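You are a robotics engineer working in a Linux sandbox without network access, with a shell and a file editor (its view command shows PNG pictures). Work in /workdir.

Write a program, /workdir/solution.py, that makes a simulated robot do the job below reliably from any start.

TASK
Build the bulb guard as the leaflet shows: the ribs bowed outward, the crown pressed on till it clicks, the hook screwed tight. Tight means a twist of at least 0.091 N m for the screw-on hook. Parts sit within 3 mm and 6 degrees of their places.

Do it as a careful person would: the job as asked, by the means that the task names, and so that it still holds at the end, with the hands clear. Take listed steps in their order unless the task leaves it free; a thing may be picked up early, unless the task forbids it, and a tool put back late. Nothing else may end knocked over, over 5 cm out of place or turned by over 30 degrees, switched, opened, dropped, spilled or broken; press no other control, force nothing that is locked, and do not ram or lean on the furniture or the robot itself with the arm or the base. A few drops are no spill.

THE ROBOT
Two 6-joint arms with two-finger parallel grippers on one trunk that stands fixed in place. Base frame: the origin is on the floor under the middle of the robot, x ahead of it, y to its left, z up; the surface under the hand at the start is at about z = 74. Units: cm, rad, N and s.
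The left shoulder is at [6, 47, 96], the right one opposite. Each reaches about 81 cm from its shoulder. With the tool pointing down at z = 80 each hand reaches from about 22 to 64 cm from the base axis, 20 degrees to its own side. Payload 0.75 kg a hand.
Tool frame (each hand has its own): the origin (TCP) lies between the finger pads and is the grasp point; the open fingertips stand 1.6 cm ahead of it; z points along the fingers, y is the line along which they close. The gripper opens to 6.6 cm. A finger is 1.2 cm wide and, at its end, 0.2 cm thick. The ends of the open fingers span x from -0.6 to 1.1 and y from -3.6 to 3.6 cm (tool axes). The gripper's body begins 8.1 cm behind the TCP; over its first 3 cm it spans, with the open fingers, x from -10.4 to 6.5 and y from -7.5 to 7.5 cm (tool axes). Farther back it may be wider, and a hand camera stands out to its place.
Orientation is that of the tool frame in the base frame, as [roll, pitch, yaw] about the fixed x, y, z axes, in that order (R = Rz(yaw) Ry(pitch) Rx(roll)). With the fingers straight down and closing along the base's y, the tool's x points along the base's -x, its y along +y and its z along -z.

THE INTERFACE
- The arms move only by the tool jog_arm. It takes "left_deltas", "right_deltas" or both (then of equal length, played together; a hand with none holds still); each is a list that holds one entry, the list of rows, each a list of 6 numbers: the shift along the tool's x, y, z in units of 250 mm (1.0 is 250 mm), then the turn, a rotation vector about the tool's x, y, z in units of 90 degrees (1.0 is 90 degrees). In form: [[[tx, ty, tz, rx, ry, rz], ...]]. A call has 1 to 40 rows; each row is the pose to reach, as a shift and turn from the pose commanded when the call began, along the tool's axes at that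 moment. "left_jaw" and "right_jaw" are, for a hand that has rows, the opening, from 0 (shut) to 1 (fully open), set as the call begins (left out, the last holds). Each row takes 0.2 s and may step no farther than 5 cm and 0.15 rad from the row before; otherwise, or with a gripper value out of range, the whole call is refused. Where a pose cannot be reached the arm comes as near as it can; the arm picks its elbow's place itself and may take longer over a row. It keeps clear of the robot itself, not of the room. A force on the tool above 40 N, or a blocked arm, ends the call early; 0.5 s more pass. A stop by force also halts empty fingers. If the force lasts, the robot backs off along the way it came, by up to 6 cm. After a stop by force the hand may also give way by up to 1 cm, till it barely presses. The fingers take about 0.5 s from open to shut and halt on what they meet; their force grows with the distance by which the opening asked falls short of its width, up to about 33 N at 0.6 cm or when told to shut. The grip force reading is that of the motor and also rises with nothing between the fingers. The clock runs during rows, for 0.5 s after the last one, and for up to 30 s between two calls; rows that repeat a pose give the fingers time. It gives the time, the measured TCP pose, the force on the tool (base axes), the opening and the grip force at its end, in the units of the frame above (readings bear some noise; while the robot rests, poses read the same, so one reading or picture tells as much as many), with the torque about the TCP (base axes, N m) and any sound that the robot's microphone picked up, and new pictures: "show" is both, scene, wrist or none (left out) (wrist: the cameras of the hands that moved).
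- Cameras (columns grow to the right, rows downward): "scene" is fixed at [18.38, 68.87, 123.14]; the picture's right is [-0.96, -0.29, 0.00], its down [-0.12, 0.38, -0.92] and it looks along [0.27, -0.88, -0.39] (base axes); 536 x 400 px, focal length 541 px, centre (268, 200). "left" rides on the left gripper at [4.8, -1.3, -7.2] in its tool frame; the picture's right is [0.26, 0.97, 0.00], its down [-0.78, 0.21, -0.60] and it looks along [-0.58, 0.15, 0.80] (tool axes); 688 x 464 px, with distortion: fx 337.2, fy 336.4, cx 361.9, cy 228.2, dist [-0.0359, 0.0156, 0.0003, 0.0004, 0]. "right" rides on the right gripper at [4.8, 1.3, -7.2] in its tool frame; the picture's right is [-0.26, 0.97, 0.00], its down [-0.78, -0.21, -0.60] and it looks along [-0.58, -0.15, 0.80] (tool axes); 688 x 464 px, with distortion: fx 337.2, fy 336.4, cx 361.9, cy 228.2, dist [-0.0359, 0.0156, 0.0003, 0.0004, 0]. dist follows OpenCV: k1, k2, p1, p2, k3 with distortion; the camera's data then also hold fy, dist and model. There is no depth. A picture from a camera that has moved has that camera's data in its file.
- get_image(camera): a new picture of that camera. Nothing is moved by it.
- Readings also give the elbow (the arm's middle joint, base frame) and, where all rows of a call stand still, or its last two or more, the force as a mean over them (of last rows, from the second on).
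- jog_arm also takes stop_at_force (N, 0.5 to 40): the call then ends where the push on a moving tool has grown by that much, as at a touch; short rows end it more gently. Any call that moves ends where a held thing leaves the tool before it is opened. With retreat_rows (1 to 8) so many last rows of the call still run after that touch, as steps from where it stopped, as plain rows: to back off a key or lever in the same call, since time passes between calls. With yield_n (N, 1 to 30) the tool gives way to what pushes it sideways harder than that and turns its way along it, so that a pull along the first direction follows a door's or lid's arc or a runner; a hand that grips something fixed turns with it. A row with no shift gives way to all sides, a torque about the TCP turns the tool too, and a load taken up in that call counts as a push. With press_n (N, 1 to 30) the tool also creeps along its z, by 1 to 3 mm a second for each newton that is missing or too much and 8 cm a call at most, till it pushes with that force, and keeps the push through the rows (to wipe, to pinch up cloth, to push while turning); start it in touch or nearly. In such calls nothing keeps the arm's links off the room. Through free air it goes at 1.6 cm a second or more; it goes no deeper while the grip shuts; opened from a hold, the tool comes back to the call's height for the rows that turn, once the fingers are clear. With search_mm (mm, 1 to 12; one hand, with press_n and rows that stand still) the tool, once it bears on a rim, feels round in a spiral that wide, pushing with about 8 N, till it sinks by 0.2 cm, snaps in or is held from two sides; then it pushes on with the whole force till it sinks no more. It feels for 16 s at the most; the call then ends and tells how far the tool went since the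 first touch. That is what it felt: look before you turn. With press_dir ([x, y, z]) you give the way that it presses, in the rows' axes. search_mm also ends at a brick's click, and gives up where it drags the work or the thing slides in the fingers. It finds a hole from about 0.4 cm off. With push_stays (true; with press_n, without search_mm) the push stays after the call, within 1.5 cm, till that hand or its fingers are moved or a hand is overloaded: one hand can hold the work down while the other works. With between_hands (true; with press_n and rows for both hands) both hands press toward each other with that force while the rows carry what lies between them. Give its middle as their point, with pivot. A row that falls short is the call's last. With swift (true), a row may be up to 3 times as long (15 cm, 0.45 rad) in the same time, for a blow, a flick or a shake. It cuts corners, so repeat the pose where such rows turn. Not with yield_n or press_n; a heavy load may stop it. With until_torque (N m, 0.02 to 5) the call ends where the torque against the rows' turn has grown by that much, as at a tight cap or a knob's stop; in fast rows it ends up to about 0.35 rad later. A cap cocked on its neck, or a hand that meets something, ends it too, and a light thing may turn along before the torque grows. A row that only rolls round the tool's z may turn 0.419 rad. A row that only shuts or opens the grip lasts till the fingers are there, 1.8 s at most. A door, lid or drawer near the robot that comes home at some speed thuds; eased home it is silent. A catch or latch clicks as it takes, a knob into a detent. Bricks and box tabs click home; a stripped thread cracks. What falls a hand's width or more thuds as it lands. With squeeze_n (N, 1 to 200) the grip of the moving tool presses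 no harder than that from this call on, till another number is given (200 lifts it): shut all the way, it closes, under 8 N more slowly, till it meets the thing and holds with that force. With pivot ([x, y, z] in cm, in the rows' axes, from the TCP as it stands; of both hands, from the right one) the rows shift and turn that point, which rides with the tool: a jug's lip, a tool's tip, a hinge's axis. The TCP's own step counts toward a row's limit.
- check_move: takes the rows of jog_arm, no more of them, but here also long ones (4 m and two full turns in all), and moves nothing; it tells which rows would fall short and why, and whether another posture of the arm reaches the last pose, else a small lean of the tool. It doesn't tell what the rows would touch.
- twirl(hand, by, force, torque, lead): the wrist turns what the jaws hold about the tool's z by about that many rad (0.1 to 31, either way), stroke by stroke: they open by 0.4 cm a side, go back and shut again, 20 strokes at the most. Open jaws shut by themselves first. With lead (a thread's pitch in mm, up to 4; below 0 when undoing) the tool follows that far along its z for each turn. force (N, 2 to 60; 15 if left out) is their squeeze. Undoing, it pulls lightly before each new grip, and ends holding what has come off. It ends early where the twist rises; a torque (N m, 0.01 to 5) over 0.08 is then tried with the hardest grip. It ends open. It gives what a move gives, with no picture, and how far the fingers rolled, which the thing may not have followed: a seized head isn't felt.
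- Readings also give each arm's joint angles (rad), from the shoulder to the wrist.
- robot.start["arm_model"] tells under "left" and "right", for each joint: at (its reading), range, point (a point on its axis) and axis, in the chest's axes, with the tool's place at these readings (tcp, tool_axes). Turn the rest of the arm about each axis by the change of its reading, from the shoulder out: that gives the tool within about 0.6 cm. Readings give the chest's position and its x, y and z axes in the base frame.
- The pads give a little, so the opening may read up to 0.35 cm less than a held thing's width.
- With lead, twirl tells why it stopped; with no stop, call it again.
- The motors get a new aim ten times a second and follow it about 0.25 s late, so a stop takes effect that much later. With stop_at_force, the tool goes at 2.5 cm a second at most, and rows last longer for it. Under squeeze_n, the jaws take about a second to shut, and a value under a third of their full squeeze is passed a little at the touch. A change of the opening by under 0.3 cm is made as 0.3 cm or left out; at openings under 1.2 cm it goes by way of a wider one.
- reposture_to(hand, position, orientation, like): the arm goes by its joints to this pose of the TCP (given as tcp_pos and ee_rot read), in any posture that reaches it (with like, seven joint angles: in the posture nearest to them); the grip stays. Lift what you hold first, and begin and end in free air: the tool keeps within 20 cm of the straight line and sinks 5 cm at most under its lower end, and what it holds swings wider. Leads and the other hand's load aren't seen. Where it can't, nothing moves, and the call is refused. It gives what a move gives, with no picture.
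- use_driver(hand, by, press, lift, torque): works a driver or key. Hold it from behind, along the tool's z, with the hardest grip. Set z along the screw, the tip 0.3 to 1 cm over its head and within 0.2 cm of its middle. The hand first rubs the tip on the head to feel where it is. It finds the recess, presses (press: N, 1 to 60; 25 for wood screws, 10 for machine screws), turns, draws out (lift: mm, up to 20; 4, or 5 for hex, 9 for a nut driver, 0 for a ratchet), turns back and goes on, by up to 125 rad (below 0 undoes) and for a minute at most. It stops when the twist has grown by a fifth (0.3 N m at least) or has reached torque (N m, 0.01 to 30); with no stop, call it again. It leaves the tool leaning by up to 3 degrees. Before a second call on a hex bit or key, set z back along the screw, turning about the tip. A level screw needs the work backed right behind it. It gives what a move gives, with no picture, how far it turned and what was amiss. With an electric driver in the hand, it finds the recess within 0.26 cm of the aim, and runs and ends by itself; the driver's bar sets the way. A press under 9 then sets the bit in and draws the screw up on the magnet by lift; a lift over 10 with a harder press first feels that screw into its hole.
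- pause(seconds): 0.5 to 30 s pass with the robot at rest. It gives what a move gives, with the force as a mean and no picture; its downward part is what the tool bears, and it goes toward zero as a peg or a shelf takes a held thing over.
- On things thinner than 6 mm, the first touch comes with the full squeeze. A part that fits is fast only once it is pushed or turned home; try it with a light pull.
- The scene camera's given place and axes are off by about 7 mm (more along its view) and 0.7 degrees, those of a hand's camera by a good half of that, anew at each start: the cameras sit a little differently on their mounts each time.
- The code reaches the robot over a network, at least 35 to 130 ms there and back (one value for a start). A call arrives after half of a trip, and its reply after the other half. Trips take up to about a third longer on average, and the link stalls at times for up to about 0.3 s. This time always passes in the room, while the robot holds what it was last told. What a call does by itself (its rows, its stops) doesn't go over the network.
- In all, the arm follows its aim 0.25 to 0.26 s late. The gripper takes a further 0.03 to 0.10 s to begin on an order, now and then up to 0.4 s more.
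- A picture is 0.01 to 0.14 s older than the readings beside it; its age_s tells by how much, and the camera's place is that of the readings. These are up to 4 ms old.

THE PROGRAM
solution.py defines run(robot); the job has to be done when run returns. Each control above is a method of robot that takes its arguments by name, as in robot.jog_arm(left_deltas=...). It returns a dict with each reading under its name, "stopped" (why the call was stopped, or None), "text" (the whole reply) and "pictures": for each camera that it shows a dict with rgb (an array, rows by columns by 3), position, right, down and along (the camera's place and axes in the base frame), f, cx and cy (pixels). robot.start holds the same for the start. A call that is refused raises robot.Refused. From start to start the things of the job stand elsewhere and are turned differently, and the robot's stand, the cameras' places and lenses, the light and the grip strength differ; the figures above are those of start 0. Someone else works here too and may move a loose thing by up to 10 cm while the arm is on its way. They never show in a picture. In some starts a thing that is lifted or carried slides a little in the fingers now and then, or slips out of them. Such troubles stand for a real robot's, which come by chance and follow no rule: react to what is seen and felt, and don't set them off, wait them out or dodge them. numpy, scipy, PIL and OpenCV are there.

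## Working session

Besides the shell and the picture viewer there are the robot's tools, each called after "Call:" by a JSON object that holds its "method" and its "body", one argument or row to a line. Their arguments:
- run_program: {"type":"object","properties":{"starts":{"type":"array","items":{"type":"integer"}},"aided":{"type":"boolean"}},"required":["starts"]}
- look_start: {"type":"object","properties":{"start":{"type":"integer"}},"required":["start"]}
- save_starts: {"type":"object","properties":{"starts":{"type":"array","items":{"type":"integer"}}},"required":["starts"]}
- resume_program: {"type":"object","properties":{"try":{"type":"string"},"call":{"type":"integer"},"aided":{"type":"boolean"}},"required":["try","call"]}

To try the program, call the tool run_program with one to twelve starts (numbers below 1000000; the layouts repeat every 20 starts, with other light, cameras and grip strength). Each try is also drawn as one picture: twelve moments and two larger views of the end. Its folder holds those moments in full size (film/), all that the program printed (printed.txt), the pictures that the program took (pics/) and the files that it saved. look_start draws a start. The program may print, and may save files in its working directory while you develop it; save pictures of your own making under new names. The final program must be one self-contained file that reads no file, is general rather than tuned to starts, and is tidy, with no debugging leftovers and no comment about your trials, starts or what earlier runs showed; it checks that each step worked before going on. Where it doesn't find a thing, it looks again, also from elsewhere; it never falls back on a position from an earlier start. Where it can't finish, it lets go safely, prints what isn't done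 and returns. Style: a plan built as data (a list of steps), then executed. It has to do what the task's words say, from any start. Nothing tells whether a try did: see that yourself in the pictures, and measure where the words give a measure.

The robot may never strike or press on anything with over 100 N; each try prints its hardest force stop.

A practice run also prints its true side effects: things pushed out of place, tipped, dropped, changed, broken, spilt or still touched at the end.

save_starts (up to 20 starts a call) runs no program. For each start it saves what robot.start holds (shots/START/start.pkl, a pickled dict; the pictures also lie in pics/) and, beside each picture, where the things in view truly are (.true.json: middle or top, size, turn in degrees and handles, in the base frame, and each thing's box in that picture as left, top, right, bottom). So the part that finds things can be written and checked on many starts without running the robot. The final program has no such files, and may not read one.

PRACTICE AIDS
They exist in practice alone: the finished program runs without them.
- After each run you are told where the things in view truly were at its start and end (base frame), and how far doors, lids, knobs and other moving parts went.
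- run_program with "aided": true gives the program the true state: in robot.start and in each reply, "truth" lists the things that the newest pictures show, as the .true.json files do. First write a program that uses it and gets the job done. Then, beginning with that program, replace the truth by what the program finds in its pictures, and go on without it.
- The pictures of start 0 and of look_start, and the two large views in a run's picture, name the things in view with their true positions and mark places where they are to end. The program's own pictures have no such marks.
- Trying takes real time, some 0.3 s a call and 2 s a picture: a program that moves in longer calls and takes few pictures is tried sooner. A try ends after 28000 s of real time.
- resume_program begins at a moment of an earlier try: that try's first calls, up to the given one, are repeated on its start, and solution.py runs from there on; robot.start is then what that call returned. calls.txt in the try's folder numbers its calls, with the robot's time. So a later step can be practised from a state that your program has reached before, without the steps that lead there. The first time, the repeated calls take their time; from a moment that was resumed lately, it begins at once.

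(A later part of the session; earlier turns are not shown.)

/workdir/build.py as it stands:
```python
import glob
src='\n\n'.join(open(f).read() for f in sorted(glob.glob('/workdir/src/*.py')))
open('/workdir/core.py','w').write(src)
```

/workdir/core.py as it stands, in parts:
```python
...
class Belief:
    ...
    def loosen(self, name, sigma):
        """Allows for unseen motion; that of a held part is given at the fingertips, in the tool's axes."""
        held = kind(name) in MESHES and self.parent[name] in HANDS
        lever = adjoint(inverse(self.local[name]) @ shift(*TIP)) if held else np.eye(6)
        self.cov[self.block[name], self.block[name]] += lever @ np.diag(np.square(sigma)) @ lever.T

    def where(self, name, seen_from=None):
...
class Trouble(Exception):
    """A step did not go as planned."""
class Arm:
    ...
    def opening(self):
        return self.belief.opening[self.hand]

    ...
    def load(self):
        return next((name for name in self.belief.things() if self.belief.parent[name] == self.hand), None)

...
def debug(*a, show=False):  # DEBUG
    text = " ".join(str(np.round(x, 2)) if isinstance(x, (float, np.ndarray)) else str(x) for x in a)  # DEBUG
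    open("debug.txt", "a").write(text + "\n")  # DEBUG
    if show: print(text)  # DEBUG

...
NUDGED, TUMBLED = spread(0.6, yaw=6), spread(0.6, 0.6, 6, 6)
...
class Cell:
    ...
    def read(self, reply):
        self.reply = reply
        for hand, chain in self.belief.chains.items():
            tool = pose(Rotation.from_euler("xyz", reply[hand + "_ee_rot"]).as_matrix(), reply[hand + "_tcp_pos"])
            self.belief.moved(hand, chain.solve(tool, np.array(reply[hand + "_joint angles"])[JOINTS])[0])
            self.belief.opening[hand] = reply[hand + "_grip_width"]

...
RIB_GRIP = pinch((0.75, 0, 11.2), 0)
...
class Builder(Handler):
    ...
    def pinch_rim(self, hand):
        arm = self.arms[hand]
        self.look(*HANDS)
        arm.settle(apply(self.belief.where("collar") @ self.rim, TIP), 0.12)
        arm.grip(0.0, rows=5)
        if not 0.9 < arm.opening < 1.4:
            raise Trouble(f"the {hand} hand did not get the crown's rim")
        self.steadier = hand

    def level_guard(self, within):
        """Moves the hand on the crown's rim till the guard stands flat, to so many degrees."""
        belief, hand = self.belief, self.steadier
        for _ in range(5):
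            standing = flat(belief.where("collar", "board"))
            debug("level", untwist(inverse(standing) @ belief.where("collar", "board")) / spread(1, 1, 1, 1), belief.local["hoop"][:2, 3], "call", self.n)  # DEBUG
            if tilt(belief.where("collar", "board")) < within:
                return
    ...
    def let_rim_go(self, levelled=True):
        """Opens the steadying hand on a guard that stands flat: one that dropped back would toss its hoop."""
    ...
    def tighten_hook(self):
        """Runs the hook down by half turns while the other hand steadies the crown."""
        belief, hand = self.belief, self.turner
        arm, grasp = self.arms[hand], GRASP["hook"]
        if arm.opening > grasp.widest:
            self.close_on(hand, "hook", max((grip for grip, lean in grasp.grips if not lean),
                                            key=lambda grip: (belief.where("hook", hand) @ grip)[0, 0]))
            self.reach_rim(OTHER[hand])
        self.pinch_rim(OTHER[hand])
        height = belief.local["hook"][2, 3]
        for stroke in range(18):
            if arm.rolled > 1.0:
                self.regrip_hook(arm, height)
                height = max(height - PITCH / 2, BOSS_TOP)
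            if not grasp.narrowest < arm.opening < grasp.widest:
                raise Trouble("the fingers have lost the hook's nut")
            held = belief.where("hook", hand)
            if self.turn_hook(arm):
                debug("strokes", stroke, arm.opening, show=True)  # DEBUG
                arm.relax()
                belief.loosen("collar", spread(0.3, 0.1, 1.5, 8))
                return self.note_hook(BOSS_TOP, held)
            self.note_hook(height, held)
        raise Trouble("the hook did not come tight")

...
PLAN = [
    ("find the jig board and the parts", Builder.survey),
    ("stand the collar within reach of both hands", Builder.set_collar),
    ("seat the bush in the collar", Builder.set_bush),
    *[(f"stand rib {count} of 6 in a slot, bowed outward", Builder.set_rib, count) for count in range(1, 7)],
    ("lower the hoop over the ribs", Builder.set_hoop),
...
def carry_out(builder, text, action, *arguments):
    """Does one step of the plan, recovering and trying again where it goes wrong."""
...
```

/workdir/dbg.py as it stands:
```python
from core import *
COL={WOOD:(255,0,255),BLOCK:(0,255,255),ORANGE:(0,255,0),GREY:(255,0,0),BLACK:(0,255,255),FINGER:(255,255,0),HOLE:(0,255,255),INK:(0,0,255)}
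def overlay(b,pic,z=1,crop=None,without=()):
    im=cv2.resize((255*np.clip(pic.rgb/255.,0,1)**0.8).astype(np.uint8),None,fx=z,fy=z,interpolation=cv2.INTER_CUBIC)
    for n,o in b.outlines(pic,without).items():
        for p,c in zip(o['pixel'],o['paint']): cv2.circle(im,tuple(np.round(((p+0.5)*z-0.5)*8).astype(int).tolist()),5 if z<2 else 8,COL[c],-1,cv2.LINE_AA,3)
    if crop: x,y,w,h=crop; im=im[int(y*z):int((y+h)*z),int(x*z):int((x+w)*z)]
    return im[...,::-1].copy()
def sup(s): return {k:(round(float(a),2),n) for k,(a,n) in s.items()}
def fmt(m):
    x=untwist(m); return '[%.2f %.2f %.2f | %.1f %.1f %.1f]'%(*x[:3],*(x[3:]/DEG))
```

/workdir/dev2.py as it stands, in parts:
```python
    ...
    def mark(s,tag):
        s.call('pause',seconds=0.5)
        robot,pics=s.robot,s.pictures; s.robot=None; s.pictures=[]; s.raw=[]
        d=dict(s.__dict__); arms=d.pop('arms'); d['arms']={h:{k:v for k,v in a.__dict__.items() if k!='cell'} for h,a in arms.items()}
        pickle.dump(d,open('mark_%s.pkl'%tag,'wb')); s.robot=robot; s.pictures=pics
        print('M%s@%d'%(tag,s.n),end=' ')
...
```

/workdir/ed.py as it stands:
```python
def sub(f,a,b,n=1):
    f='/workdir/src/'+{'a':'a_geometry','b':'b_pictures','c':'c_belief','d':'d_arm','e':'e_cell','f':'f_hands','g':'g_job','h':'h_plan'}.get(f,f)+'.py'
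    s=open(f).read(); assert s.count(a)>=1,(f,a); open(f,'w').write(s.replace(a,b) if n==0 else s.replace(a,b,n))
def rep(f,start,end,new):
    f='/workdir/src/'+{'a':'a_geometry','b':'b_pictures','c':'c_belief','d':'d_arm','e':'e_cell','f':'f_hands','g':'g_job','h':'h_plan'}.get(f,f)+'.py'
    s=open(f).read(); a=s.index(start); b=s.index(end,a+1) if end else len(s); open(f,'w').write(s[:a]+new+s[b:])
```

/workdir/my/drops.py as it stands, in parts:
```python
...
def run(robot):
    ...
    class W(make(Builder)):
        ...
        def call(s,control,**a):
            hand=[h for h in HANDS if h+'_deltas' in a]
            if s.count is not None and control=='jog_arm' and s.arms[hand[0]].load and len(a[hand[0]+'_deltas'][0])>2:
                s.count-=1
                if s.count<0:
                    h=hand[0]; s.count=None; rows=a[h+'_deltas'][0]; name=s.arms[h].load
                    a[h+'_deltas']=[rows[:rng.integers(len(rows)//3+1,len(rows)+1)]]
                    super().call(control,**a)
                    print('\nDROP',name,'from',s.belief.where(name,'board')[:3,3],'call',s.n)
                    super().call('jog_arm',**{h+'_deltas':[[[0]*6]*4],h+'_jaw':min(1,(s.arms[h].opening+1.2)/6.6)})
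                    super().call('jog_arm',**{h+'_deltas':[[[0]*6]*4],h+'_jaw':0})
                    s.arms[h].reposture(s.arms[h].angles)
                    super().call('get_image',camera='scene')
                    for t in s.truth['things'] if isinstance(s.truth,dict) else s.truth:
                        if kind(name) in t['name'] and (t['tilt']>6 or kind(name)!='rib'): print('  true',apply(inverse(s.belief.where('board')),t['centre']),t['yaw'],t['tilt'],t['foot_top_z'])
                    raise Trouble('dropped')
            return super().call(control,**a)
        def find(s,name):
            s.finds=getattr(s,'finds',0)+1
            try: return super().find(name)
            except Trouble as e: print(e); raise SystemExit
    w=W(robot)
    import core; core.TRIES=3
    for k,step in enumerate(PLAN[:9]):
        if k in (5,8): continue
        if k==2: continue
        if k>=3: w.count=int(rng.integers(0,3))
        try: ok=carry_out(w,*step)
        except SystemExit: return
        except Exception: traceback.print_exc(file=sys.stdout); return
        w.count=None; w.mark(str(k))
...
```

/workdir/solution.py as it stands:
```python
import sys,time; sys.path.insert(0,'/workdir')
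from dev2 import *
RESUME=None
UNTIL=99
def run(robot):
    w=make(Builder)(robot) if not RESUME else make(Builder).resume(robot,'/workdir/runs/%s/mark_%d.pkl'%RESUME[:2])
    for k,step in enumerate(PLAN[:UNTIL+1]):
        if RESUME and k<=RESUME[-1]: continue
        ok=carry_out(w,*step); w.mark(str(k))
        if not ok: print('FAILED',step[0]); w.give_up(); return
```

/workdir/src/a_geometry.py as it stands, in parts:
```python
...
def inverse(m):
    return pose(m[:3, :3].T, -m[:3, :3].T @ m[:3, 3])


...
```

```bash
cd /workdir && cat > t29.py <<'EOF'
from dev2 import *
import glob
for f in sorted(glob.glob('runs/060_start206/l0*.pkl')):
    n=int(f[-8:-4])
    if not 222<=n<=452: continue
    pre,raw,rest,post=pickle.load(open(f,'rb')); pre=pickle.loads(pre)
    o=[]
    for b in (pre,post):
        if b.parent['rib 3']!='left': break
        o.append(fmt(inverse(RIB_GRIP)@b.where('left','rib 3'))); o.append(fmt(b.local['left'])); o.append(str(b.local['collar'][:2,3]))
    else: print(n,'grip',o[3],'wobble',o[1],'->',o[4],o[5],round(post.opening['left'],2), np.round(post.where('rib 3','board')[2,3],2))
for n in (648,660,671,681):
    pre,raw,rest,post=pickle.load(open('runs/060_start209/l%04d.pkl'%n,'rb')); print(n,post.opening,fmt(post.local['collar']))
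EOF
python3 t29.py
```

```text
225 grip [-0.05 -0.02 -0.11 | -0.8 0.2 -0.3] wobble [-0.03 -0.04 -0.02 | 0.0 -0.1 -0.0] -> [-0.03 -0.06 -0.01 | -0.1 -0.0 -0.1] [-8.36 -7.2 ] 0.92 2.61
228 grip [-0.04 -0.02 -0.12 | -0.7 0.4 -0.4] wobble [-0.01 -0.03 -0.01 | -0.0 -0.0 -0.0] -> [-0.03 -0.07 -0.02 | -0.1 -0.0 -0.0] [-8.36 -7.2 ] 0.92 3.22
232 grip [0.08 -0.03 -0.57 | -0.3 -3.5 -0.4] wobble [-0.00 -0.00 -0.00 | -0.0 -0.0 -0.0] -> [-0.03 -0.03 -0.04 | 0.1 -0.3 0.1] [-8.36 -7.23] 0.92 2.55
238 grip [0.08 -0.03 -0.57 | -0.3 -3.4 -0.4] wobble [-0.02 -0.02 -0.02 | 0.1 -0.2 0.1] -> [-0.04 -0.02 -0.05 | 0.1 -0.2 0.1] [-8.37 -7.24] 0.92 2.05
243 grip [0.08 -0.03 -0.57 | -0.3 -3.4 -0.4] wobble [-0.03 -0.02 -0.04 | 0.1 -0.2 0.1] -> [-0.03 -0.02 -0.04 | 0.1 -0.2 0.1] [-8.4  -7.24] 0.92 1.59
250 grip [0.08 -0.03 -0.57 | -0.3 -3.4 -0.4] wobble [-0.02 -0.02 -0.03 | 0.1 -0.2 0.1] -> [0.03 0.07 -0.03 | 0.0 -0.2 0.0] [-8.72 -7.18] 0.92 1.69
256 grip [0.08 -0.03 -0.57 | -0.3 -3.4 -0.4] wobble [0.02 0.05 -0.02 | 0.0 -0.2 0.0] -> [0.02 0.06 -0.03 | 0.0 -0.2 0.1] [-8.76 -7.17] 0.92 1.56
263 grip [0.08 -0.03 -0.58 | -0.3 -3.4 -0.4] wobble [0.02 0.05 -0.03 | 0.0 -0.1 0.0] -> [0.02 0.07 -0.02 | 0.1 -0.2 0.0] [-8.77 -7.16] 0.92 1.56
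266 grip [0.08 -0.03 -0.58 | -0.3 -3.4 -0.4] wobble [0.01 0.07 -0.02 | 0.1 -0.1 0.0] -> [0.01 0.07 -0.04 | 0.1 -0.1 0.0] [-8.77 -7.15] 0.92 1.56
273 grip [0.08 -0.03 -0.58 | -0.3 -3.4 -0.4] wobble [0.00 0.06 -0.03 | 0.0 -0.1 0.0] -> [-0.04 0.06 -0.04 | 0.1 -0.2 0.0] [-8.77 -7.16] 0.92 1.63
280 grip [0.08 -0.03 -0.57 | -0.3 -3.4 -0.4] wobble [-0.03 0.04 -0.03 | 0.1 -0.2 0.0] -> [0.01 0.05 -0.02 | 0.1 -0.1 0.0] [-8.77 -7.14] 0.92 1.55
287 grip [0.08 -0.03 -0.57 | -0.3 -3.4 -0.4] wobble [0.01 0.04 -0.02 | 0.1 -0.1 0.0] -> [0.02 0.04 -0.03 | 0.0 -0.1 0.0] [-8.83 -7.13] 0.92 1.48
294 grip [0.08 -0.03 -0.57 | -0.4 -3.4 -0.4] wobble [0.01 0.04 -0.03 | 0.0 -0.1 0.0] -> [0.01 0.06 -0.03 | 0.0 -0.1 0.0] [-8.83 -7.12] 0.92 1.55
297 grip [0.08 -0.03 -0.58 | -0.3 -3.3 -0.3] wobble [0.01 0.05 -0.03 | 0.0 -0.1 0.0] -> [0.01 0.06 -0.03 | 0.0 -0.1 0.0] [-8.83 -7.11] 0.92 1.56
301 grip [0.07 -0.03 -0.59 | -0.4 -3.1 -0.3] wobble [0.00 0.01 -0.00 | 0.0 -0.0 0.0] -> [-0.03 -0.01 -0.04 | 0.0 -0.1 -0.0] [-8.84 -7.09] 0.92 3.17
309 grip [0.07 -0.03 -0.58 | -0.4 -3.0 -0.3] wobble [-0.02 -0.01 -0.03 | 0.0 -0.0 -0.0] -> [-0.03 -0.03 -0.02 | 0.0 -0.0 -0.0] [-8.85 -7.1 ] 0.92 -0.04
312 grip [0.05 -0.02 -0.55 | -0.4 -2.9 -0.2] wobble [-0.02 -0.02 -0.01 | 0.0 -0.0 -0.0] -> [-0.04 -0.02 -0.03 | 0.0 -0.1 -0.0] [-8.85 -7.08] 0.92 3.2
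315 grip [0.06 -0.02 -0.56 | -0.4 -2.9 -0.2] wobble [-0.01 -0.00 -0.01 | 0.0 -0.0 -0.0] -> [0.02 0.01 -0.01 | 0.1 -0.1 0.1] [-8.84 -7.08] 0.92 3.17
320 grip [0.06 -0.02 -0.56 | -0.4 -3.0 -0.2] wobble [0.02 0.01 -0.01 | 0.0 -0.1 0.0] -> [0.03 0.01 -0.02 | 0.1 -0.1 0.0] [-8.83 -7.07] 0.92 2.41
325 grip [0.06 -0.03 -0.56 | -0.4 -3.0 -0.3] wobble [0.03 0.01 -0.02 | 0.0 -0.1 0.0] -> [0.02 0.02 -0.03 | 0.0 -0.1 0.0] [-8.83 -7.07] 0.92 1.57
331 grip [0.06 -0.03 -0.56 | -0.5 -3.0 -0.3] wobble [0.01 0.02 -0.03 | 0.0 -0.1 0.0] -> [0.04 0.01 -0.04 | 0.0 -0.1 0.0] [-8.87 -7.07] 0.92 1.49
337 grip [0.07 -0.03 -0.56 | -0.5 -3.0 -0.3] wobble [0.03 0.01 -0.03 | 0.0 -0.1 0.0] -> [0.03 0.02 -0.05 | 0.0 -0.1 0.0] [-8.9  -7.06] 0.92 1.59
340 grip [0.07 -0.03 -0.56 | -0.5 -3.0 -0.3] wobble [0.03 0.02 -0.05 | 0.0 -0.1 0.0] -> [0.02 0.02 -0.05 | 0.1 -0.1 0.0] [-8.9  -7.08] 0.92 1.59
347 grip [0.07 -0.03 -0.56 | -0.5 -3.0 -0.3] wobble [0.02 0.02 -0.04 | 0.0 -0.1 0.0] -> [0.03 0.02 -0.04 | 0.1 -0.1 0.0] [-8.9  -7.07] 0.92 1.6
353 grip [0.07 -0.03 -0.56 | -0.5 -3.0 -0.3] wobble [0.02 0.02 -0.04 | 0.1 -0.1 0.0] -> [0.02 0.02 -0.04 | 0.1 -0.1 0.0] [-8.9  -7.07] 0.92 1.59
356 grip [0.07 -0.03 -0.56 | -0.4 -3.0 -0.3] wobble [0.02 0.02 -0.03 | 0.1 -0.1 0.0] -> [0.03 0.01 -0.04 | 0.1 -0.1 0.0] [-8.9  -7.07] 0.92 1.59
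362 grip [0.07 -0.03 -0.56 | -0.4 -3.0 -0.3] wobble [0.03 0.01 -0.03 | 0.0 -0.1 0.0] -> [0.01 0.01 -0.05 | 0.1 -0.1 0.0] [-8.9  -7.08] 0.92 1.6
365 grip [0.07 -0.03 -0.56 | -0.3 -3.0 -0.3] wobble [0.01 0.01 -0.05 | 0.1 -0.1 0.0] -> [0.01 0.00 -0.06 | 0.1 -0.1 0.0] [-8.9  -7.08] 0.92 1.61
372 grip [0.07 -0.03 -0.56 | -0.3 -3.0 -0.3] wobble [0.01 0.00 -0.05 | 0.0 -0.1 0.0] -> [0.01 0.01 -0.04 | 0.1 -0.1 0.0] [-8.9  -7.07] 0.92 1.64
375 grip [0.07 -0.03 -0.56 | -0.3 -3.0 -0.3] wobble [0.01 0.01 -0.04 | 0.1 -0.1 0.0] -> [0.01 0.01 -0.04 | 0.0 -0.1 0.0] [-8.9  -7.09] 0.92 1.59
382 grip [0.07 -0.03 -0.56 | -0.3 -3.0 -0.3] wobble [0.01 0.01 -0.03 | 0.0 -0.1 0.0] -> [0.02 -0.00 -0.03 | 0.1 -0.1 0.0] [-8.9  -7.09] 0.92 1.58
385 grip [0.07 -0.03 -0.56 | -0.2 -3.1 -0.3] wobble [0.02 -0.00 -0.03 | 0.1 -0.1 0.0] -> [0.02 0.00 -0.03 | 0.1 -0.1 0.0] [-8.9  -7.05] 0.92 1.6
389 grip [0.06 -0.03 -0.57 | -0.2 -2.9 -0.2] wobble [0.00 0.00 -0.00 | 0.0 -0.0 0.0] -> [0.01 -0.02 0.00 | -0.0 -0.0 -0.0] [-8.91 -7.1 ] 0.92 2.88
396 grip [0.06 -0.03 -0.57 | -0.3 -2.7 -0.3] wobble [0.01 -0.01 0.00 | -0.0 -0.0 -0.0] -> [-0.04 -0.04 -0.03 | 0.0 0.0 -0.0] [-8.93 -7.13] 0.92 -0.06
399 grip [0.04 -0.03 -0.53 | -0.7 -2.4 -0.2] wobble [-0.03 -0.03 -0.02 | 0.0 0.0 -0.0] -> [-0.04 -0.03 -0.04 | -0.0 -0.0 0.0] [-8.92 -7.15] 0.92 3.17
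402 grip [0.05 -0.03 -0.54 | -0.6 -2.5 -0.2] wobble [-0.01 -0.01 -0.01 | -0.0 -0.0 0.0] -> [0.02 0.04 0.00 | 0.0 -0.1 0.0] [-8.91 -7.14] 0.92 3.21
406 grip [0.05 -0.03 -0.54 | -0.6 -2.5 -0.2] wobble [0.01 0.03 0.00 | 0.0 -0.0 0.0] -> [0.04 0.05 -0.01 | -0.0 -0.1 0.0] [-8.9  -7.13] 0.92 2.3
411 grip [0.05 -0.03 -0.54 | -0.6 -2.5 -0.2] wobble [0.03 0.04 -0.01 | -0.0 -0.1 0.0] -> [0.04 0.04 -0.03 | 0.0 -0.1 0.0] [-8.9  -7.13] 0.92 1.58
414 grip [0.05 -0.03 -0.54 | -0.5 -2.5 -0.2] wobble [0.04 0.04 -0.02 | 0.0 -0.0 0.0] -> [0.02 0.05 -0.04 | 0.0 -0.1 0.0] [-8.94 -7.08] 0.92 1.65
421 grip [0.05 -0.03 -0.54 | -0.5 -2.5 -0.1] wobble [0.02 0.03 -0.03 | 0.0 -0.1 0.0] -> [0.06 0.05 -0.01 | -0.0 -0.1 0.0] [-9.05 -7.06] 0.92 1.55
427 grip [0.05 -0.03 -0.54 | -0.5 -2.5 -0.1] wobble [0.05 0.04 -0.01 | -0.0 -0.1 0.0] -> [0.06 0.05 -0.02 | 0.0 -0.1 0.0] [-9.06 -7.05] 0.92 1.62
430 grip [0.05 -0.03 -0.54 | -0.4 -2.6 -0.1] wobble [0.05 0.05 -0.02 | 0.0 -0.1 0.0] -> [0.05 0.06 -0.02 | 0.0 -0.1 0.0] [-9.07 -7.02] 0.92 1.62
435 grip [0.05 -0.03 -0.54 | -0.4 -2.6 -0.1] wobble [0.04 0.04 -0.02 | 0.0 -0.1 0.0] -> [0.04 0.04 -0.02 | 0.0 -0.1 0.0] [-9.06 -7.02] 0.92 1.59
438 grip [0.05 -0.03 -0.54 | -0.3 -2.6 -0.0] wobble [0.04 0.03 -0.01 | 0.0 -0.1 0.0] -> [0.03 0.04 -0.03 | 0.0 -0.1 0.0] [-9.07 -7.01] 0.92 1.59
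448 grip [0.05 -0.03 -0.54 | -0.3 -2.6 -0.0] wobble [0.02 0.03 -0.02 | 0.0 -0.1 0.0] -> [0.03 -0.01 -0.02 | -0.0 -0.1 0.0] [-9.18 -7.03] 0.92 0.3
452 grip [0.05 -0.02 -0.55 | -0.2 -2.5 -0.0] wobble [0.03 -0.01 -0.02 | -0.0 -0.1 0.0] -> [0.02 -0.01 -0.01 | 0.1 -0.0 0.0] [-8.44 -7.25] 0.92 0.46
648 {'left': 1.12, 'right': 4.97} [-9.45 6.59 0.02 | 1.2 0.2 -35.5]
660 {'left': 0.0, 'right': 5.03} [-9.78 4.84 -0.06 | -0.1 -0.2 -21.6]
671 {'left': 0.0, 'right': 4.95} [-10.03 4.68 -0.05 | 0.3 -0.3 -21.4]
681 {'left': 0.0, 'right': 5.03} [-10.39 4.64 -0.07 | 0.5 0.2 -21.3]
```

```bash
cd /workdir && cat my/tighten.txt | head -30; cat > my/e65.py <<'EOF'
from ed import *
sub('g_job','''        if not 0.9 < arm.opening < 1.4:
            raise Trouble(f"the {hand} hand did not get the crown's rim")
        self.steadier = hand
''','''        self.steadier = hand
        self.check_rim()

    def check_rim(self):
        if not 0.9 < self.arms[self.steadier].opening < 1.4:
            self.belief.loosen("collar", NUDGED)
            self.let_rim_go(levelled=False)
            raise Trouble("the steadying hand does not have the crown's rim")
''')
sub('g_job','''        for stroke in range(18):
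            if arm.rolled > 1.0:''','''        for _ in range(18):
            self.check_rim()
            if arm.rolled > 1.0:''')
sub('g_job','debug("strokes", stroke,','debug("strokes", _,')
EOF
PYTHONPATH=/workdir python3 my/e65.py && python3 build.py && python3 - <<'EOF'
s=open('/workdir/my/drops.py').read()
a=s.index("    import core; core.TRIES=3")
s=s[:a]+'''    for k,step in enumerate(PLAN):
        if k in (1,2,9,11,12): w.count=int(rng.integers(0,3)); w.only={1:'collar',2:'bush',9:'hoop',11:'crown',12:'hook'}[k]
        try: ok=carry_out(w,*step)
        except SystemExit: return
        except Exception: traceback.print_exc(file=sys.stdout); return
        w.count=None; w.mark(str(k))
        if not ok: print('FAILED'); return
        if k==12: return
'''
s=s.replace("s.arms[hand[0]].load and","s.arms[hand[0]].load==s.only and")
open('/workdir/my/drops3.py','w').write(s)
EOF
cp my/drops3.py solution.py
```

```text
(no output)
```

Call:
{"method": "run_program", "body": {
  "starts": [0,7,10,15,18],
  "aided": true
}}

```text
start 0: the program ran to its end; ended at 1049 s after 620 calls; force stops 0; side effects: guard hook is still touched; picture: runs/061_start0/film.png
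truly, at the start (base frame, cm): guard collar middle [44.0, -8.2, 76.9], turned -93.0 degrees; holder bush middle [37.1, 5.1, 77.3], turned -93.0 degrees; curved guard rib middle [40.6, 12.5, 82.9], turned -3.0 degrees; curved guard rib middle [40.9, 18.7, 82.9], turned -3.0 degrees; curved guard rib middle [41.2, 24.9, 82.9], turned -3.0 degrees; curved guard rib middle [37.7, -28.4, 82.9], turned -3.0 degrees; curved guard rib middle [37.5, -34.6, 82.9], turned -3.0 degrees; curved guard rib middle [37.2, -40.8, 82.9], turned -3.0 degrees; guard hoop middle [52.3, 10.4, 76.8], turned -93.0 degrees; guard crown middle [51.7, -25.6, 77.7], turned -93.0 degrees; screw-on hook middle [36.4, -20.4, 78.9], turned -93.0 degrees; bulb guard jig board middle [44.0, -8.2, 75.6], turned -93.0 degrees
truly, at the end (base frame, cm): guard collar middle [33.0, -0.9, 77.0], turned -95.0 degrees; holder bush middle [33.0, -0.9, 77.9], turned 176.0 degrees; curved guard rib middle [36.9, 0.9, 83.3], turned 24.0 degrees; curved guard rib middle [33.3, 3.4, 83.3], turned 86.0 degrees; curved guard rib middle [29.4, 1.5, 83.3], turned 145.0 degrees; curved guard rib middle [36.6, -3.5, 83.3], turned -35.0 degrees; curved guard rib middle [32.6, -5.3, 83.3], turned -96.0 degrees; curved guard rib middle [29.0, -2.8, 83.3], turned -155.0 degrees; guard hoop middle [32.9, -0.9, 83.9], turned -102.0 degrees; guard crown middle [32.9, -1.0, 90.9], turned -95.0 degrees; screw-on hook middle [32.9, -1.1, 95.1], turned -87.0 degrees; bulb guard jig board middle [44.0, -8.2, 75.6], turned -93.0 degrees; bulb guard leaflet middle [77.0, -8.7, 87.3], turned -88.0 degrees
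M0@18 
DROP collar from [-11.61   6.01   1.46] call 35
  true [-11.57   6.16   0.93] -93.0 0 [76.1, 77.7]
stand the collar within reach of both hands: dropped
found collar board [-11.56   5.96   0.  ] 0.0 view 0
M1@76 
DROP bush from [-11.12   6.69   4.12] call 94
  true [-11.34   7.01   1.76] 179.0 0 [76.5, 79.0]
seat the bush in the collar: dropped
found bush collar [-0.09  0.01  0.41] 0.46 view 0
M2@107 M3@149 M4@189 M5@247 M6@297 M7@338 M8@394 
DROP hoop from [ 7.54 19.11  0.52] call 411
  true [ 7.69 19.07  0.92] -95.0 0 [76.1, 77.5]
lower the hoop over the ribs: dropped
found hoop board [ 7.64 18.75  0.09] 0.34 view 0
M9@456 M10@460 
DROP crown from [  8.26 -17.1    1.12] call 476
  true [  8.63 -16.86   1.93] -93.0 0 [76.2, 79.5]
press the crown on till it clicks: dropped
trace crown right True 0.97 [ 0.03 -0.11 -1.3  -0.09 -0.82 -0.43] call 483
   call 519 jog_arm None {'heard': 'snap'}
M11@525 found hook board [ -7.01 -12.51   0.  ] 0.0 view 0

DROP hook from [-3.24 -9.66  9.87] call 544
   call 545 jog_arm None {'heard': 'thud'}
  true [-3.07 -9.41  3.  ] -17.0 0 [76.1, 81.7]
start the hook on the crown's stud: dropped
found hook board [-3.21 -9.71  0.  ] 0.0 view 0
found hook board [-3.21 -9.71  0.  ] 0.0 view 0
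trace hook right True 0.87 [-0.02  0.01  0.02  1.11  0.43  0.86] call 610
pull 1 0.68 3.1 3.11
M12@620

start 7: the program ran to its end; ended at 2377 s after 946 calls; force stops 0; side effects: none; picture: runs/061_start7/film.png
truly, at the start (base frame, cm): guard collar middle [43.9, 13.9, 76.9], turned -92.0 degrees; holder bush middle [36.9, 27.2, 77.3], turned -92.0 degrees; curved guard rib middle [40.4, 34.5, 82.9], turned -2.0 degrees; curved guard rib middle [40.6, 40.7, 82.9], turned -2.0 degrees; curved guard rib middle [40.9, 46.9, 82.9], turned -2.0 degrees; curved guard rib middle [37.8, -6.4, 82.9], turned -2.0 degrees; curved guard rib middle [37.5, -12.6, 82.9], turned -2.0 degrees; curved guard rib middle [37.3, -18.8, 82.9], turned -2.0 degrees; guard hoop middle [52.1, 32.6, 76.8], turned -92.0 degrees; guard crown middle [51.7, -3.5, 77.7], turned -92.0 degrees; screw-on hook middle [36.4, 1.6, 78.9], turned -92.0 degrees; bulb guard jig board middle [43.9, 13.9, 75.6], turned -92.0 degrees
truly, at the end (base frame, cm): guard collar middle [33.5, -0.1, 76.9], turned -32.0 degrees; holder bush middle [33.5, -0.2, 77.7], turned 178.0 degrees; curved guard rib middle [37.4, 1.9, 83.2], turned 28.0 degrees; curved guard rib middle [33.7, 4.3, 83.2], turned 88.0 degrees; curved guard rib middle [29.8, 2.3, 83.2], turned 147.0 degrees; curved guard rib middle [37.2, -2.4, 83.2], turned -32.0 degrees; curved guard rib middle [33.3, -4.5, 83.2], turned -92.0 degrees; curved guard rib middle [29.6, -2.1, 83.2], turned -151.0 degrees; guard hoop middle [33.5, -0.1, 83.8], turned -154.0 degrees; guard crown middle [33.5, -0.1, 90.8], turned -59.0 degrees; screw-on hook middle [37.7, 8.3, 77.0], turned 167.0 degrees; bulb guard jig board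 middle [43.9, 13.9, 75.6], turned -92.0 degrees; bulb guard leaflet middle [77.1, 11.8, 87.3], turned -88.0 degrees
M0@18 trace hook left True 0.87 [  0.05   0.01  -0.1   -0.05   0.09 -19.17] call 41

DROP collar from [ -9.47 -14.21   1.08] call 69
  true [ -9.69 -14.29   0.88] -32.0 0 [76.1, 77.7]
stand the collar within reach of both hands: dropped
trace collar left True 0.92 [-0.01 -0.04 -0.95 -0.45 -0.15  0.05] call 78
M1@93 
DROP bush from [-7.54 12.94  1.96] call 106
  true [-7.56 12.64  1.27] -92.0 0 [76.1, 78.6]
seat the bush in the collar: dropped
found bush board [-7.47 12.96  0.05] 0.51 view 0
M2@150 trace rib 1 left True 0.95 [-0.14  0.11 -0.29  0.41  0.99  0.12] call 182
M3@208 M4@264 M5@329 M6@393 M7@431 M8@475 
DROP hoop from [ -9.78 -14.5   12.28] call 495
  true [-10.08 -14.43   7.78] -151.0 2 [82.9, 84.7]
lower the hoop over the ribs: dropped
found hoop collar [-0.28  0.1   6.92] 1.82 view 0
M9@507 leans [ 0.07 -0.96 -0.78 -2.46 -2.31  0.61] gaps [0.11 0.56 0.59 0.14 0.15 0.11] [-0.31  0.13  6.97]
raise left rib 6 [-0.08  0.09  0.42]
raise left rib 6 [-0.11  0.12 -0.06]
leans [ 0.34 -2.34 -0.47 -1.09 -1.08  0.71] gaps [0.1  0.64 0.42 0.09 0.07 0.08] [-0.2   0.09  6.98]
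raise left rib 1 [ 0.06 -0.    0.7 ]
raise left rib 1 [0.03 0.03 0.04]
leans [ 0.24  1.39  2.   -0.69 -0.48  0.89] gaps [0.1  0.1  0.07 0.06 0.04 0.07] [-0.16  0.05  6.98]
M10@550 
DROP crown from [-10.02 -14.37  15.35] call 571
  true [-10.04 -14.53  14.86] -60.0 0 [89.2, 92.5]
press the crown on till it clicks: dropped
found crown collar [ 0.02 -0.02 13.12] 0.27 view 0
   call 667 jog_arm None {'heard': 'snap'}
M11@673 found hook board [-9.78  1.62  0.  ] 0.0 view 0

DROP hook from [ -8.82 -13.33  19.28] call 693
  true [-6.03 -6.09  0.95] 167.0 101 [74.8, 79.2]
start the hook on the crown's stud: dropped
found hook board [-7.15 -6.46  0.1 ] 2.35 view 8
found hook board [-14.25  22.36  -0.16] 4.41 view 1
start the hook on the crown's stud: the hook is not where it was
found hook board [-7.06 -6.84  0.97] 2.32 view 2
found hook board [-6.91 -6.62  0.  ] 0.0 view 8
start the hook on the crown's stud: no hand has a grip on the hook
found hook board [-6.91 -7.22  0.73] 1.66 view 8
start the hook on the crown's stud: no hand has a grip on the hook
found hook board [-7.01 -6.48  0.  ] 0.0 view 8
start the hook on the crown's stud: the hook is not where it was
found hook board [-7.22 -6.51  0.04] 2.43 view 8
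the hook is nowhere to be seen

start 10: the program ran to its end; ended at 1008 s after 584 calls; force stops 0; side effects: none; picture: runs/061_start10/film.png
truly, at the start (base frame, cm): guard collar middle [49.7, 1.3, 76.9], turned -90.0 degrees; holder bush middle [42.2, 14.3, 77.3], turned -90.0 degrees; curved guard rib middle [45.4, 21.8, 82.9], turned 0.0 degrees; curved guard rib middle [45.4, 28.0, 82.9], turned 0.0 degrees; curved guard rib middle [45.5, 34.2, 82.9], turned 0.0 degrees; curved guard rib middle [44.3, -19.2, 82.9], turned 0.0 degrees; curved guard rib middle [44.3, -25.4, 82.9], turned 0.0 degrees; curved guard rib middle [44.3, -31.6, 82.9], turned 0.0 degrees; guard hoop middle [57.2, 20.3, 76.8], turned -90.0 degrees; guard crown middle [58.1, -15.7, 77.7], turned -90.0 degrees; screw-on hook middle [42.6, -11.2, 78.9], turned -90.0 degrees; bulb guard jig board middle [49.7, 1.3, 75.6], turned -90.0 degrees
truly, at the end (base frame, cm): guard collar middle [37.8, -0.2, 76.9], turned -87.0 degrees; holder bush middle [37.7, -0.2, 77.7], turned 93.0 degrees; curved guard rib middle [41.6, 2.3, 83.1], turned 33.0 degrees; curved guard rib middle [37.6, 4.1, 83.2], turned 93.0 degrees; curved guard rib middle [34.1, 1.6, 83.2], turned 153.0 degrees; curved guard rib middle [41.5, -2.1, 83.2], turned -27.0 degrees; curved guard rib middle [38.1, -4.7, 83.2], turned -87.0 degrees; curved guard rib middle [34.3, -2.5, 83.2], turned -147.0 degrees; guard hoop middle [38.1, -0.3, 83.8], turned -139.0 degrees; guard crown middle [47.7, -7.4, 77.7], turned 174.0 degrees; screw-on hook middle [49.5, -15.4, 77.0], turned 18.0 degrees; bulb guard jig board middle [49.7, 1.3, 75.6], turned -90.0 degrees; bulb guard leaflet middle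 [80.0, -0.3, 87.3], turned -100.0 degrees
M0@18 
DROP collar from [-11.78  -1.22   1.71] call 64
  true [-11.91  -1.     0.75] -91.0 0 [76.1, 77.7]
stand the collar within reach of both hands: dropped
found collar board [-11.8   -1.28   0.  ] 0.0 view 0
M1@104 
DROP bush from [-11.39  -1.33   6.12] call 120
  true [-11.59  -1.17   1.66] 89.0 0 [76.5, 79.0]
seat the bush in the collar: dropped
found bush collar [-0.08  0.01  0.36] 0.48 view 0
M2@133 trace rib 1 left True 0.95 [-0.04  0.17 -0.07  0.7   0.4  -0.26] call 174
M3@179 M4@235 M5@298 M6@349 M7@388 M8@428 
DROP hoop from [ 7.42 19.07  0.42] call 443
  true [ 7.52 19.06  0.81] -89.0 0 [76.2, 77.6]
lower the hoop over the ribs: dropped
M9@476 M10@480 
DROP crown from [-8.08 -3.42 20.06] call 499
  true [-1.97 -8.56  1.6 ] 174.0 152 [73.5, 81.9]
press the crown on till it clicks: dropped
found crown board [-2.07 -8.97  1.86] 24.81 view 0
press the crown on till it clicks: the right hand did not get the crown (opening 0.0 cm)
press the crown on till it clicks: the right hand did not get the crown (opening 0.0 cm)
press the crown on till it clicks: the right hand did not get the crown (opening 0.0 cm)
press the crown on till it clicks: the right hand did not get the crown (opening 0.0 cm)
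press the crown on till it clicks: the right hand did not get the crown (opening 0.0 cm)
M11@584 FAILED

start 15: the program ran to its end; ended at 1052 s after 646 calls; force stops 0; side effects: guard hook is still touched; picture: runs/061_start15/film.png
truly, at the start (base frame, cm): guard collar middle [44.6, -9.1, 76.9], turned -89.0 degrees; holder bush middle [36.7, 3.8, 77.3], turned -89.0 degrees; curved guard rib middle [39.8, 11.3, 82.9], turned 1.0 degrees; curved guard rib middle [39.6, 17.5, 82.9], turned 1.0 degrees; curved guard rib middle [39.5, 23.7, 82.9], turned 1.0 degrees; curved guard rib middle [39.8, -29.7, 82.9], turned 1.0 degrees; curved guard rib middle [39.9, -35.9, 82.9], turned 1.0 degrees; curved guard rib middle [40.1, -42.1, 82.9], turned 1.0 degrees; guard hoop middle [51.6, 10.1, 76.8], turned -89.0 degrees; guard crown middle [53.5, -25.8, 77.7], turned -89.0 degrees; screw-on hook middle [37.9, -21.8, 78.9], turned -89.0 degrees; bulb guard jig board middle [44.6, -9.1, 75.6], turned -89.0 degrees
truly, at the end (base frame, cm): guard collar middle [33.2, -2.8, 76.9], turned -96.0 degrees; holder bush middle [33.1, -2.7, 78.0], turned -171.0 degrees; curved guard rib middle [37.1, -1.0, 83.3], turned 24.0 degrees; curved guard rib middle [33.6, 1.6, 83.2], turned 84.0 degrees; curved guard rib middle [29.6, -0.2, 83.2], turned 144.0 degrees; curved guard rib middle [36.6, -5.4, 83.2], turned -37.0 degrees; curved guard rib middle [32.6, -7.1, 83.2], turned -97.0 degrees; curved guard rib middle [29.1, -4.5, 83.2], turned -156.0 degrees; guard hoop middle [33.1, -2.7, 83.8], turned -103.0 degrees; guard crown middle [33.0, -2.8, 90.8], turned -92.0 degrees; screw-on hook middle [32.9, -2.8, 95.0], turned -118.0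 degrees; bulb guard jig board middle [44.6, -9.1, 75.6], turned -89.0 degrees; bulb guard leaflet middle [74.2, -10.6, 87.3], turned -90.0 degrees
M0@18 
DROP collar from [-11.3    6.3    5.37] call 33
  true [-11.3    5.86   0.97] -91.0 0 [76.1, 77.7]
stand the collar within reach of both hands: dropped
found collar board [-11.43   6.1    0.  ] 0.0 view 0
M1@69 
DROP bush from [-9.89 10.93  4.51] call 87
  true [-6.38 16.92  1.4 ] -17.0 177 [76.0, 78.9]
seat the bush in the collar: dropped
found bush board [-6.59 17.21  0.  ] 0.0 view 0
trace bush left True 0.82 [ 0.03  0.01 -0.34 -1.48  0.2   0.14] call 115
M2@144 M3@193 trace rib 2 left True 0.96 [-0.11 -0.12 -0.33 -0.56  0.56  0.25] call 212
M4@245 trace rib 3 left True 0.97 [-0.6   0.04 -0.36  0.23  2.94  0.9 ] call 266
M5@301 M6@342 M7@394 M8@437 
DROP hoop from [ 7.22 19.37  1.27] call 451
  true [ 7.43 18.86  0.71] -90.0 0 [76.1, 77.5]
lower the hoop over the ribs: dropped
found hoop board [ 7.2  19.12 -0.12] 0.74 view 0
M9@498 M10@502 
DROP crown from [  8.13 -17.14   0.28] call 516
  true [  8.48 -17.48   1.83] -86.0 0 [76.2, 79.5]
press the crown on till it clicks: dropped
trace crown right True 0.99 [ 0.11 -0.07 -0.49  0.84 -2.57 -0.38] call 526
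   call 556 jog_arm None {'heard': 'snap'}
M11@562 found hook board [ -7.01 -12.52   0.  ] 0.0 view 0

DROP hook from [ -7.12 -12.53   2.18] call 580
  true [ -7.   -12.79   2.92] -89.0 1 [76.2, 81.8]
start the hook on the crown's stud: dropped
trace hook right True 0.86 [ 0.1  -0.05 -0.7  -0.03  0.78  0.23] call 587
trace hook right True 0.88 [-0.13  0.02 -0.14  1.07  1.04 38.84] call 591
trace hook right True 0.92 [-0.18  0.12 -0.04  1.64  2.23 -0.16] call 618
trace hook right True 0.85 [-0.09  0.07 -0.03  1.15  1.2  20.05] call 634
   call 635 jog_arm None {'right hand out of reach, approached as far as the arm can': 'row 35 (row 35: joint 6 at its end (1 is at the shoulder); short by 0.0 cm and 0.035 rad)'}
trace hook right True 0.91 [ 0.4   0.06 -0.31  0.66 -6.87 16.29] call 638
start the hook on the crown's stud: the right arm cannot reach [33. -3. 97.]
start the hook on the crown's stud: the right arm cannot reach [33. -3. 98.]
start the hook on the crown's stud: the right arm cannot reach [33. -3. 98.]
start the hook on the crown's stud: the right arm cannot reach [33. -3. 98.]
start the hook on the crown's stud: the right arm cannot reach [33. -3. 98.]
M12@646 FAILED

start 18: the program ran to its end; ended at 1125 s after 715 calls; force stops 0; side effects: guard hook is still touched; picture: runs/061_start18/film.png
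truly, at the start (base frame, cm): guard collar middle [43.4, 0.6, 76.9], turned -89.0 degrees; holder bush middle [35.7, 13.5, 77.3], turned -89.0 degrees; curved guard rib middle [38.8, 21.0, 82.9], turned 1.0 degrees; curved guard rib middle [38.7, 27.2, 82.9], turned 1.0 degrees; curved guard rib middle [38.6, 33.4, 82.9], turned 1.0 degrees; curved guard rib middle [38.4, -20.0, 82.9], turned 1.0 degrees; curved guard rib middle [38.5, -26.2, 82.9], turned 1.0 degrees; curved guard rib middle [38.6, -32.4, 82.9], turned 1.0 degrees; guard hoop middle [50.6, 19.7, 76.8], turned -89.0 degrees; guard crown middle [52.1, -16.3, 77.7], turned -89.0 degrees; screw-on hook middle [36.6, -12.1, 78.9], turned -89.0 degrees; bulb guard jig board middle [43.4, 0.6, 75.6], turned -89.0 degrees
truly, at the end (base frame, cm): guard collar middle [32.6, 2.2, 77.1], turned -154.0 degrees; holder bush middle [32.7, 2.2, 77.9], turned 26.0 degrees; curved guard rib middle [36.5, 3.9, 83.4], turned 26.0 degrees; curved guard rib middle [32.9, 6.4, 83.4], turned 86.0 degrees; curved guard rib middle [28.9, 4.5, 83.4], turned 146.0 degrees; curved guard rib middle [36.2, -0.4, 83.3], turned -34.0 degrees; curved guard rib middle [32.3, -2.3, 83.3], turned -94.0 degrees; curved guard rib middle [28.7, 0.1, 83.3], turned -153.0 degrees; guard hoop middle [32.6, 2.0, 83.9], turned -160.0 degrees; guard crown middle [32.6, 1.9, 90.9], turned 57.0 degrees; screw-on hook middle [32.5, 1.7, 95.1], turned -85.0 degrees; bulb guard jig board middle [43.4, 0.6, 75.6], turned -89.0 degrees; bulb guard leaflet middle [76.2, 7.5, 87.3], turned -74.0 degrees
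M0@18 
DROP collar from [-11.5    1.16   1.78] call 39
  true [-11.42   1.4    1.05] -149.0 0 [76.1, 77.7]
stand the collar within reach of both hands: dropped
found collar board [-11.51   1.27   0.  ] 0.0 view 0
M1@86 
DROP bush from [-7.8  13.34  0.99] call 99
  true [-7.79 13.47  1.32] -89.0 0 [76.1, 78.6]
seat the bush in the collar: dropped
found bush board [-7.65 13.14 -0.27] 1.84 view 0
M2@145 M3@191 M4@249 M5@299 M6@353 M7@420 M8@462 
DROP hoop from [ 7.24 19.28  0.29] call 475
  true [ 7.35 19.33  0.96] -91.0 0 [76.2, 77.6]
lower the hoop over the ribs: dropped
M9@508 M10@512 
DROP crown from [  8.22 -17.12   1.65] call 526
  true [  8.15 -17.07   1.78] -89.0 0 [76.1, 79.4]
press the crown on till it clicks: dropped
found crown board [  8.23 -17.21  -0.43] 1.22 view 0
   call 592 jog_arm None {'heard': 'snap'}
M11@598 found hook board [ -7.   -12.54   0.  ] 0.0 view 0

DROP hook from [ -7.01 -12.45   2.23] call 618
  true [ -6.59 -12.36   3.16] -90.0 1 [76.2, 81.9]
start the hook on the crown's stud: dropped
trace hook right True 0.76 [  0.1   -0.06  -0.87   1.88  -6.73 -16.87] call 625
askew [ 0.12 -0.01  2.88] 173.02
trace hook right True 0.92 [-0.07 -0.02 -0.3   0.1   0.72  0.42] call 631
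start the hook on the crown's stud: the hook sat askew in the fingers
found hook board [ -5.36 -13.12   0.  ] 0.0 view 0
pull 1 0.51 3.04 3.05
M12@715
```

```bash
cd /workdir && ls && wc -l src/*.py && ls -d */ | head -50
```

```text
__pycache__
an1.py
an2.py
an3.py
ba.pkl
ba.py
bench.py
build.py
core.py
dbg.py
debug.txt
dev.py
dev2.py
e1.py
e2.py
e3.py
e4.py
e5.py
e6.py
ed.py
final.py
fing.pkl
fing.py
kin.py
mont.py
my
pics
plot.py
res.sh
rp.sh
runs
shapes.py
shots
solution.py
src
start0
t1.py
t10.py
t11.py
t12.py
t13.py
t14.py
t15.py
t16.py
t17.py
t18.py
t19.py
t2.py
t20.py
t21.py
t22.py
t23.py
t24.py
t25.py
t26.py
t27.py
t28.py
t29.py
t3.py
t4.py
t5.py
t6.py
t7.py
t8.py
t9.py
tr.py
vis.py
zoom.py
   239 src/a_geometry.py
   177 src/b_pictures.py
   290 src/c_belief.py
   204 src/d_arm.py
   228 src/e_cell.py
   401 src/f_hands.py
   537 src/g_job.py
    40 src/h_plan.py
  2116 total
__pycache__/
my/
pics/
runs/
shots/
src/
start0/
```

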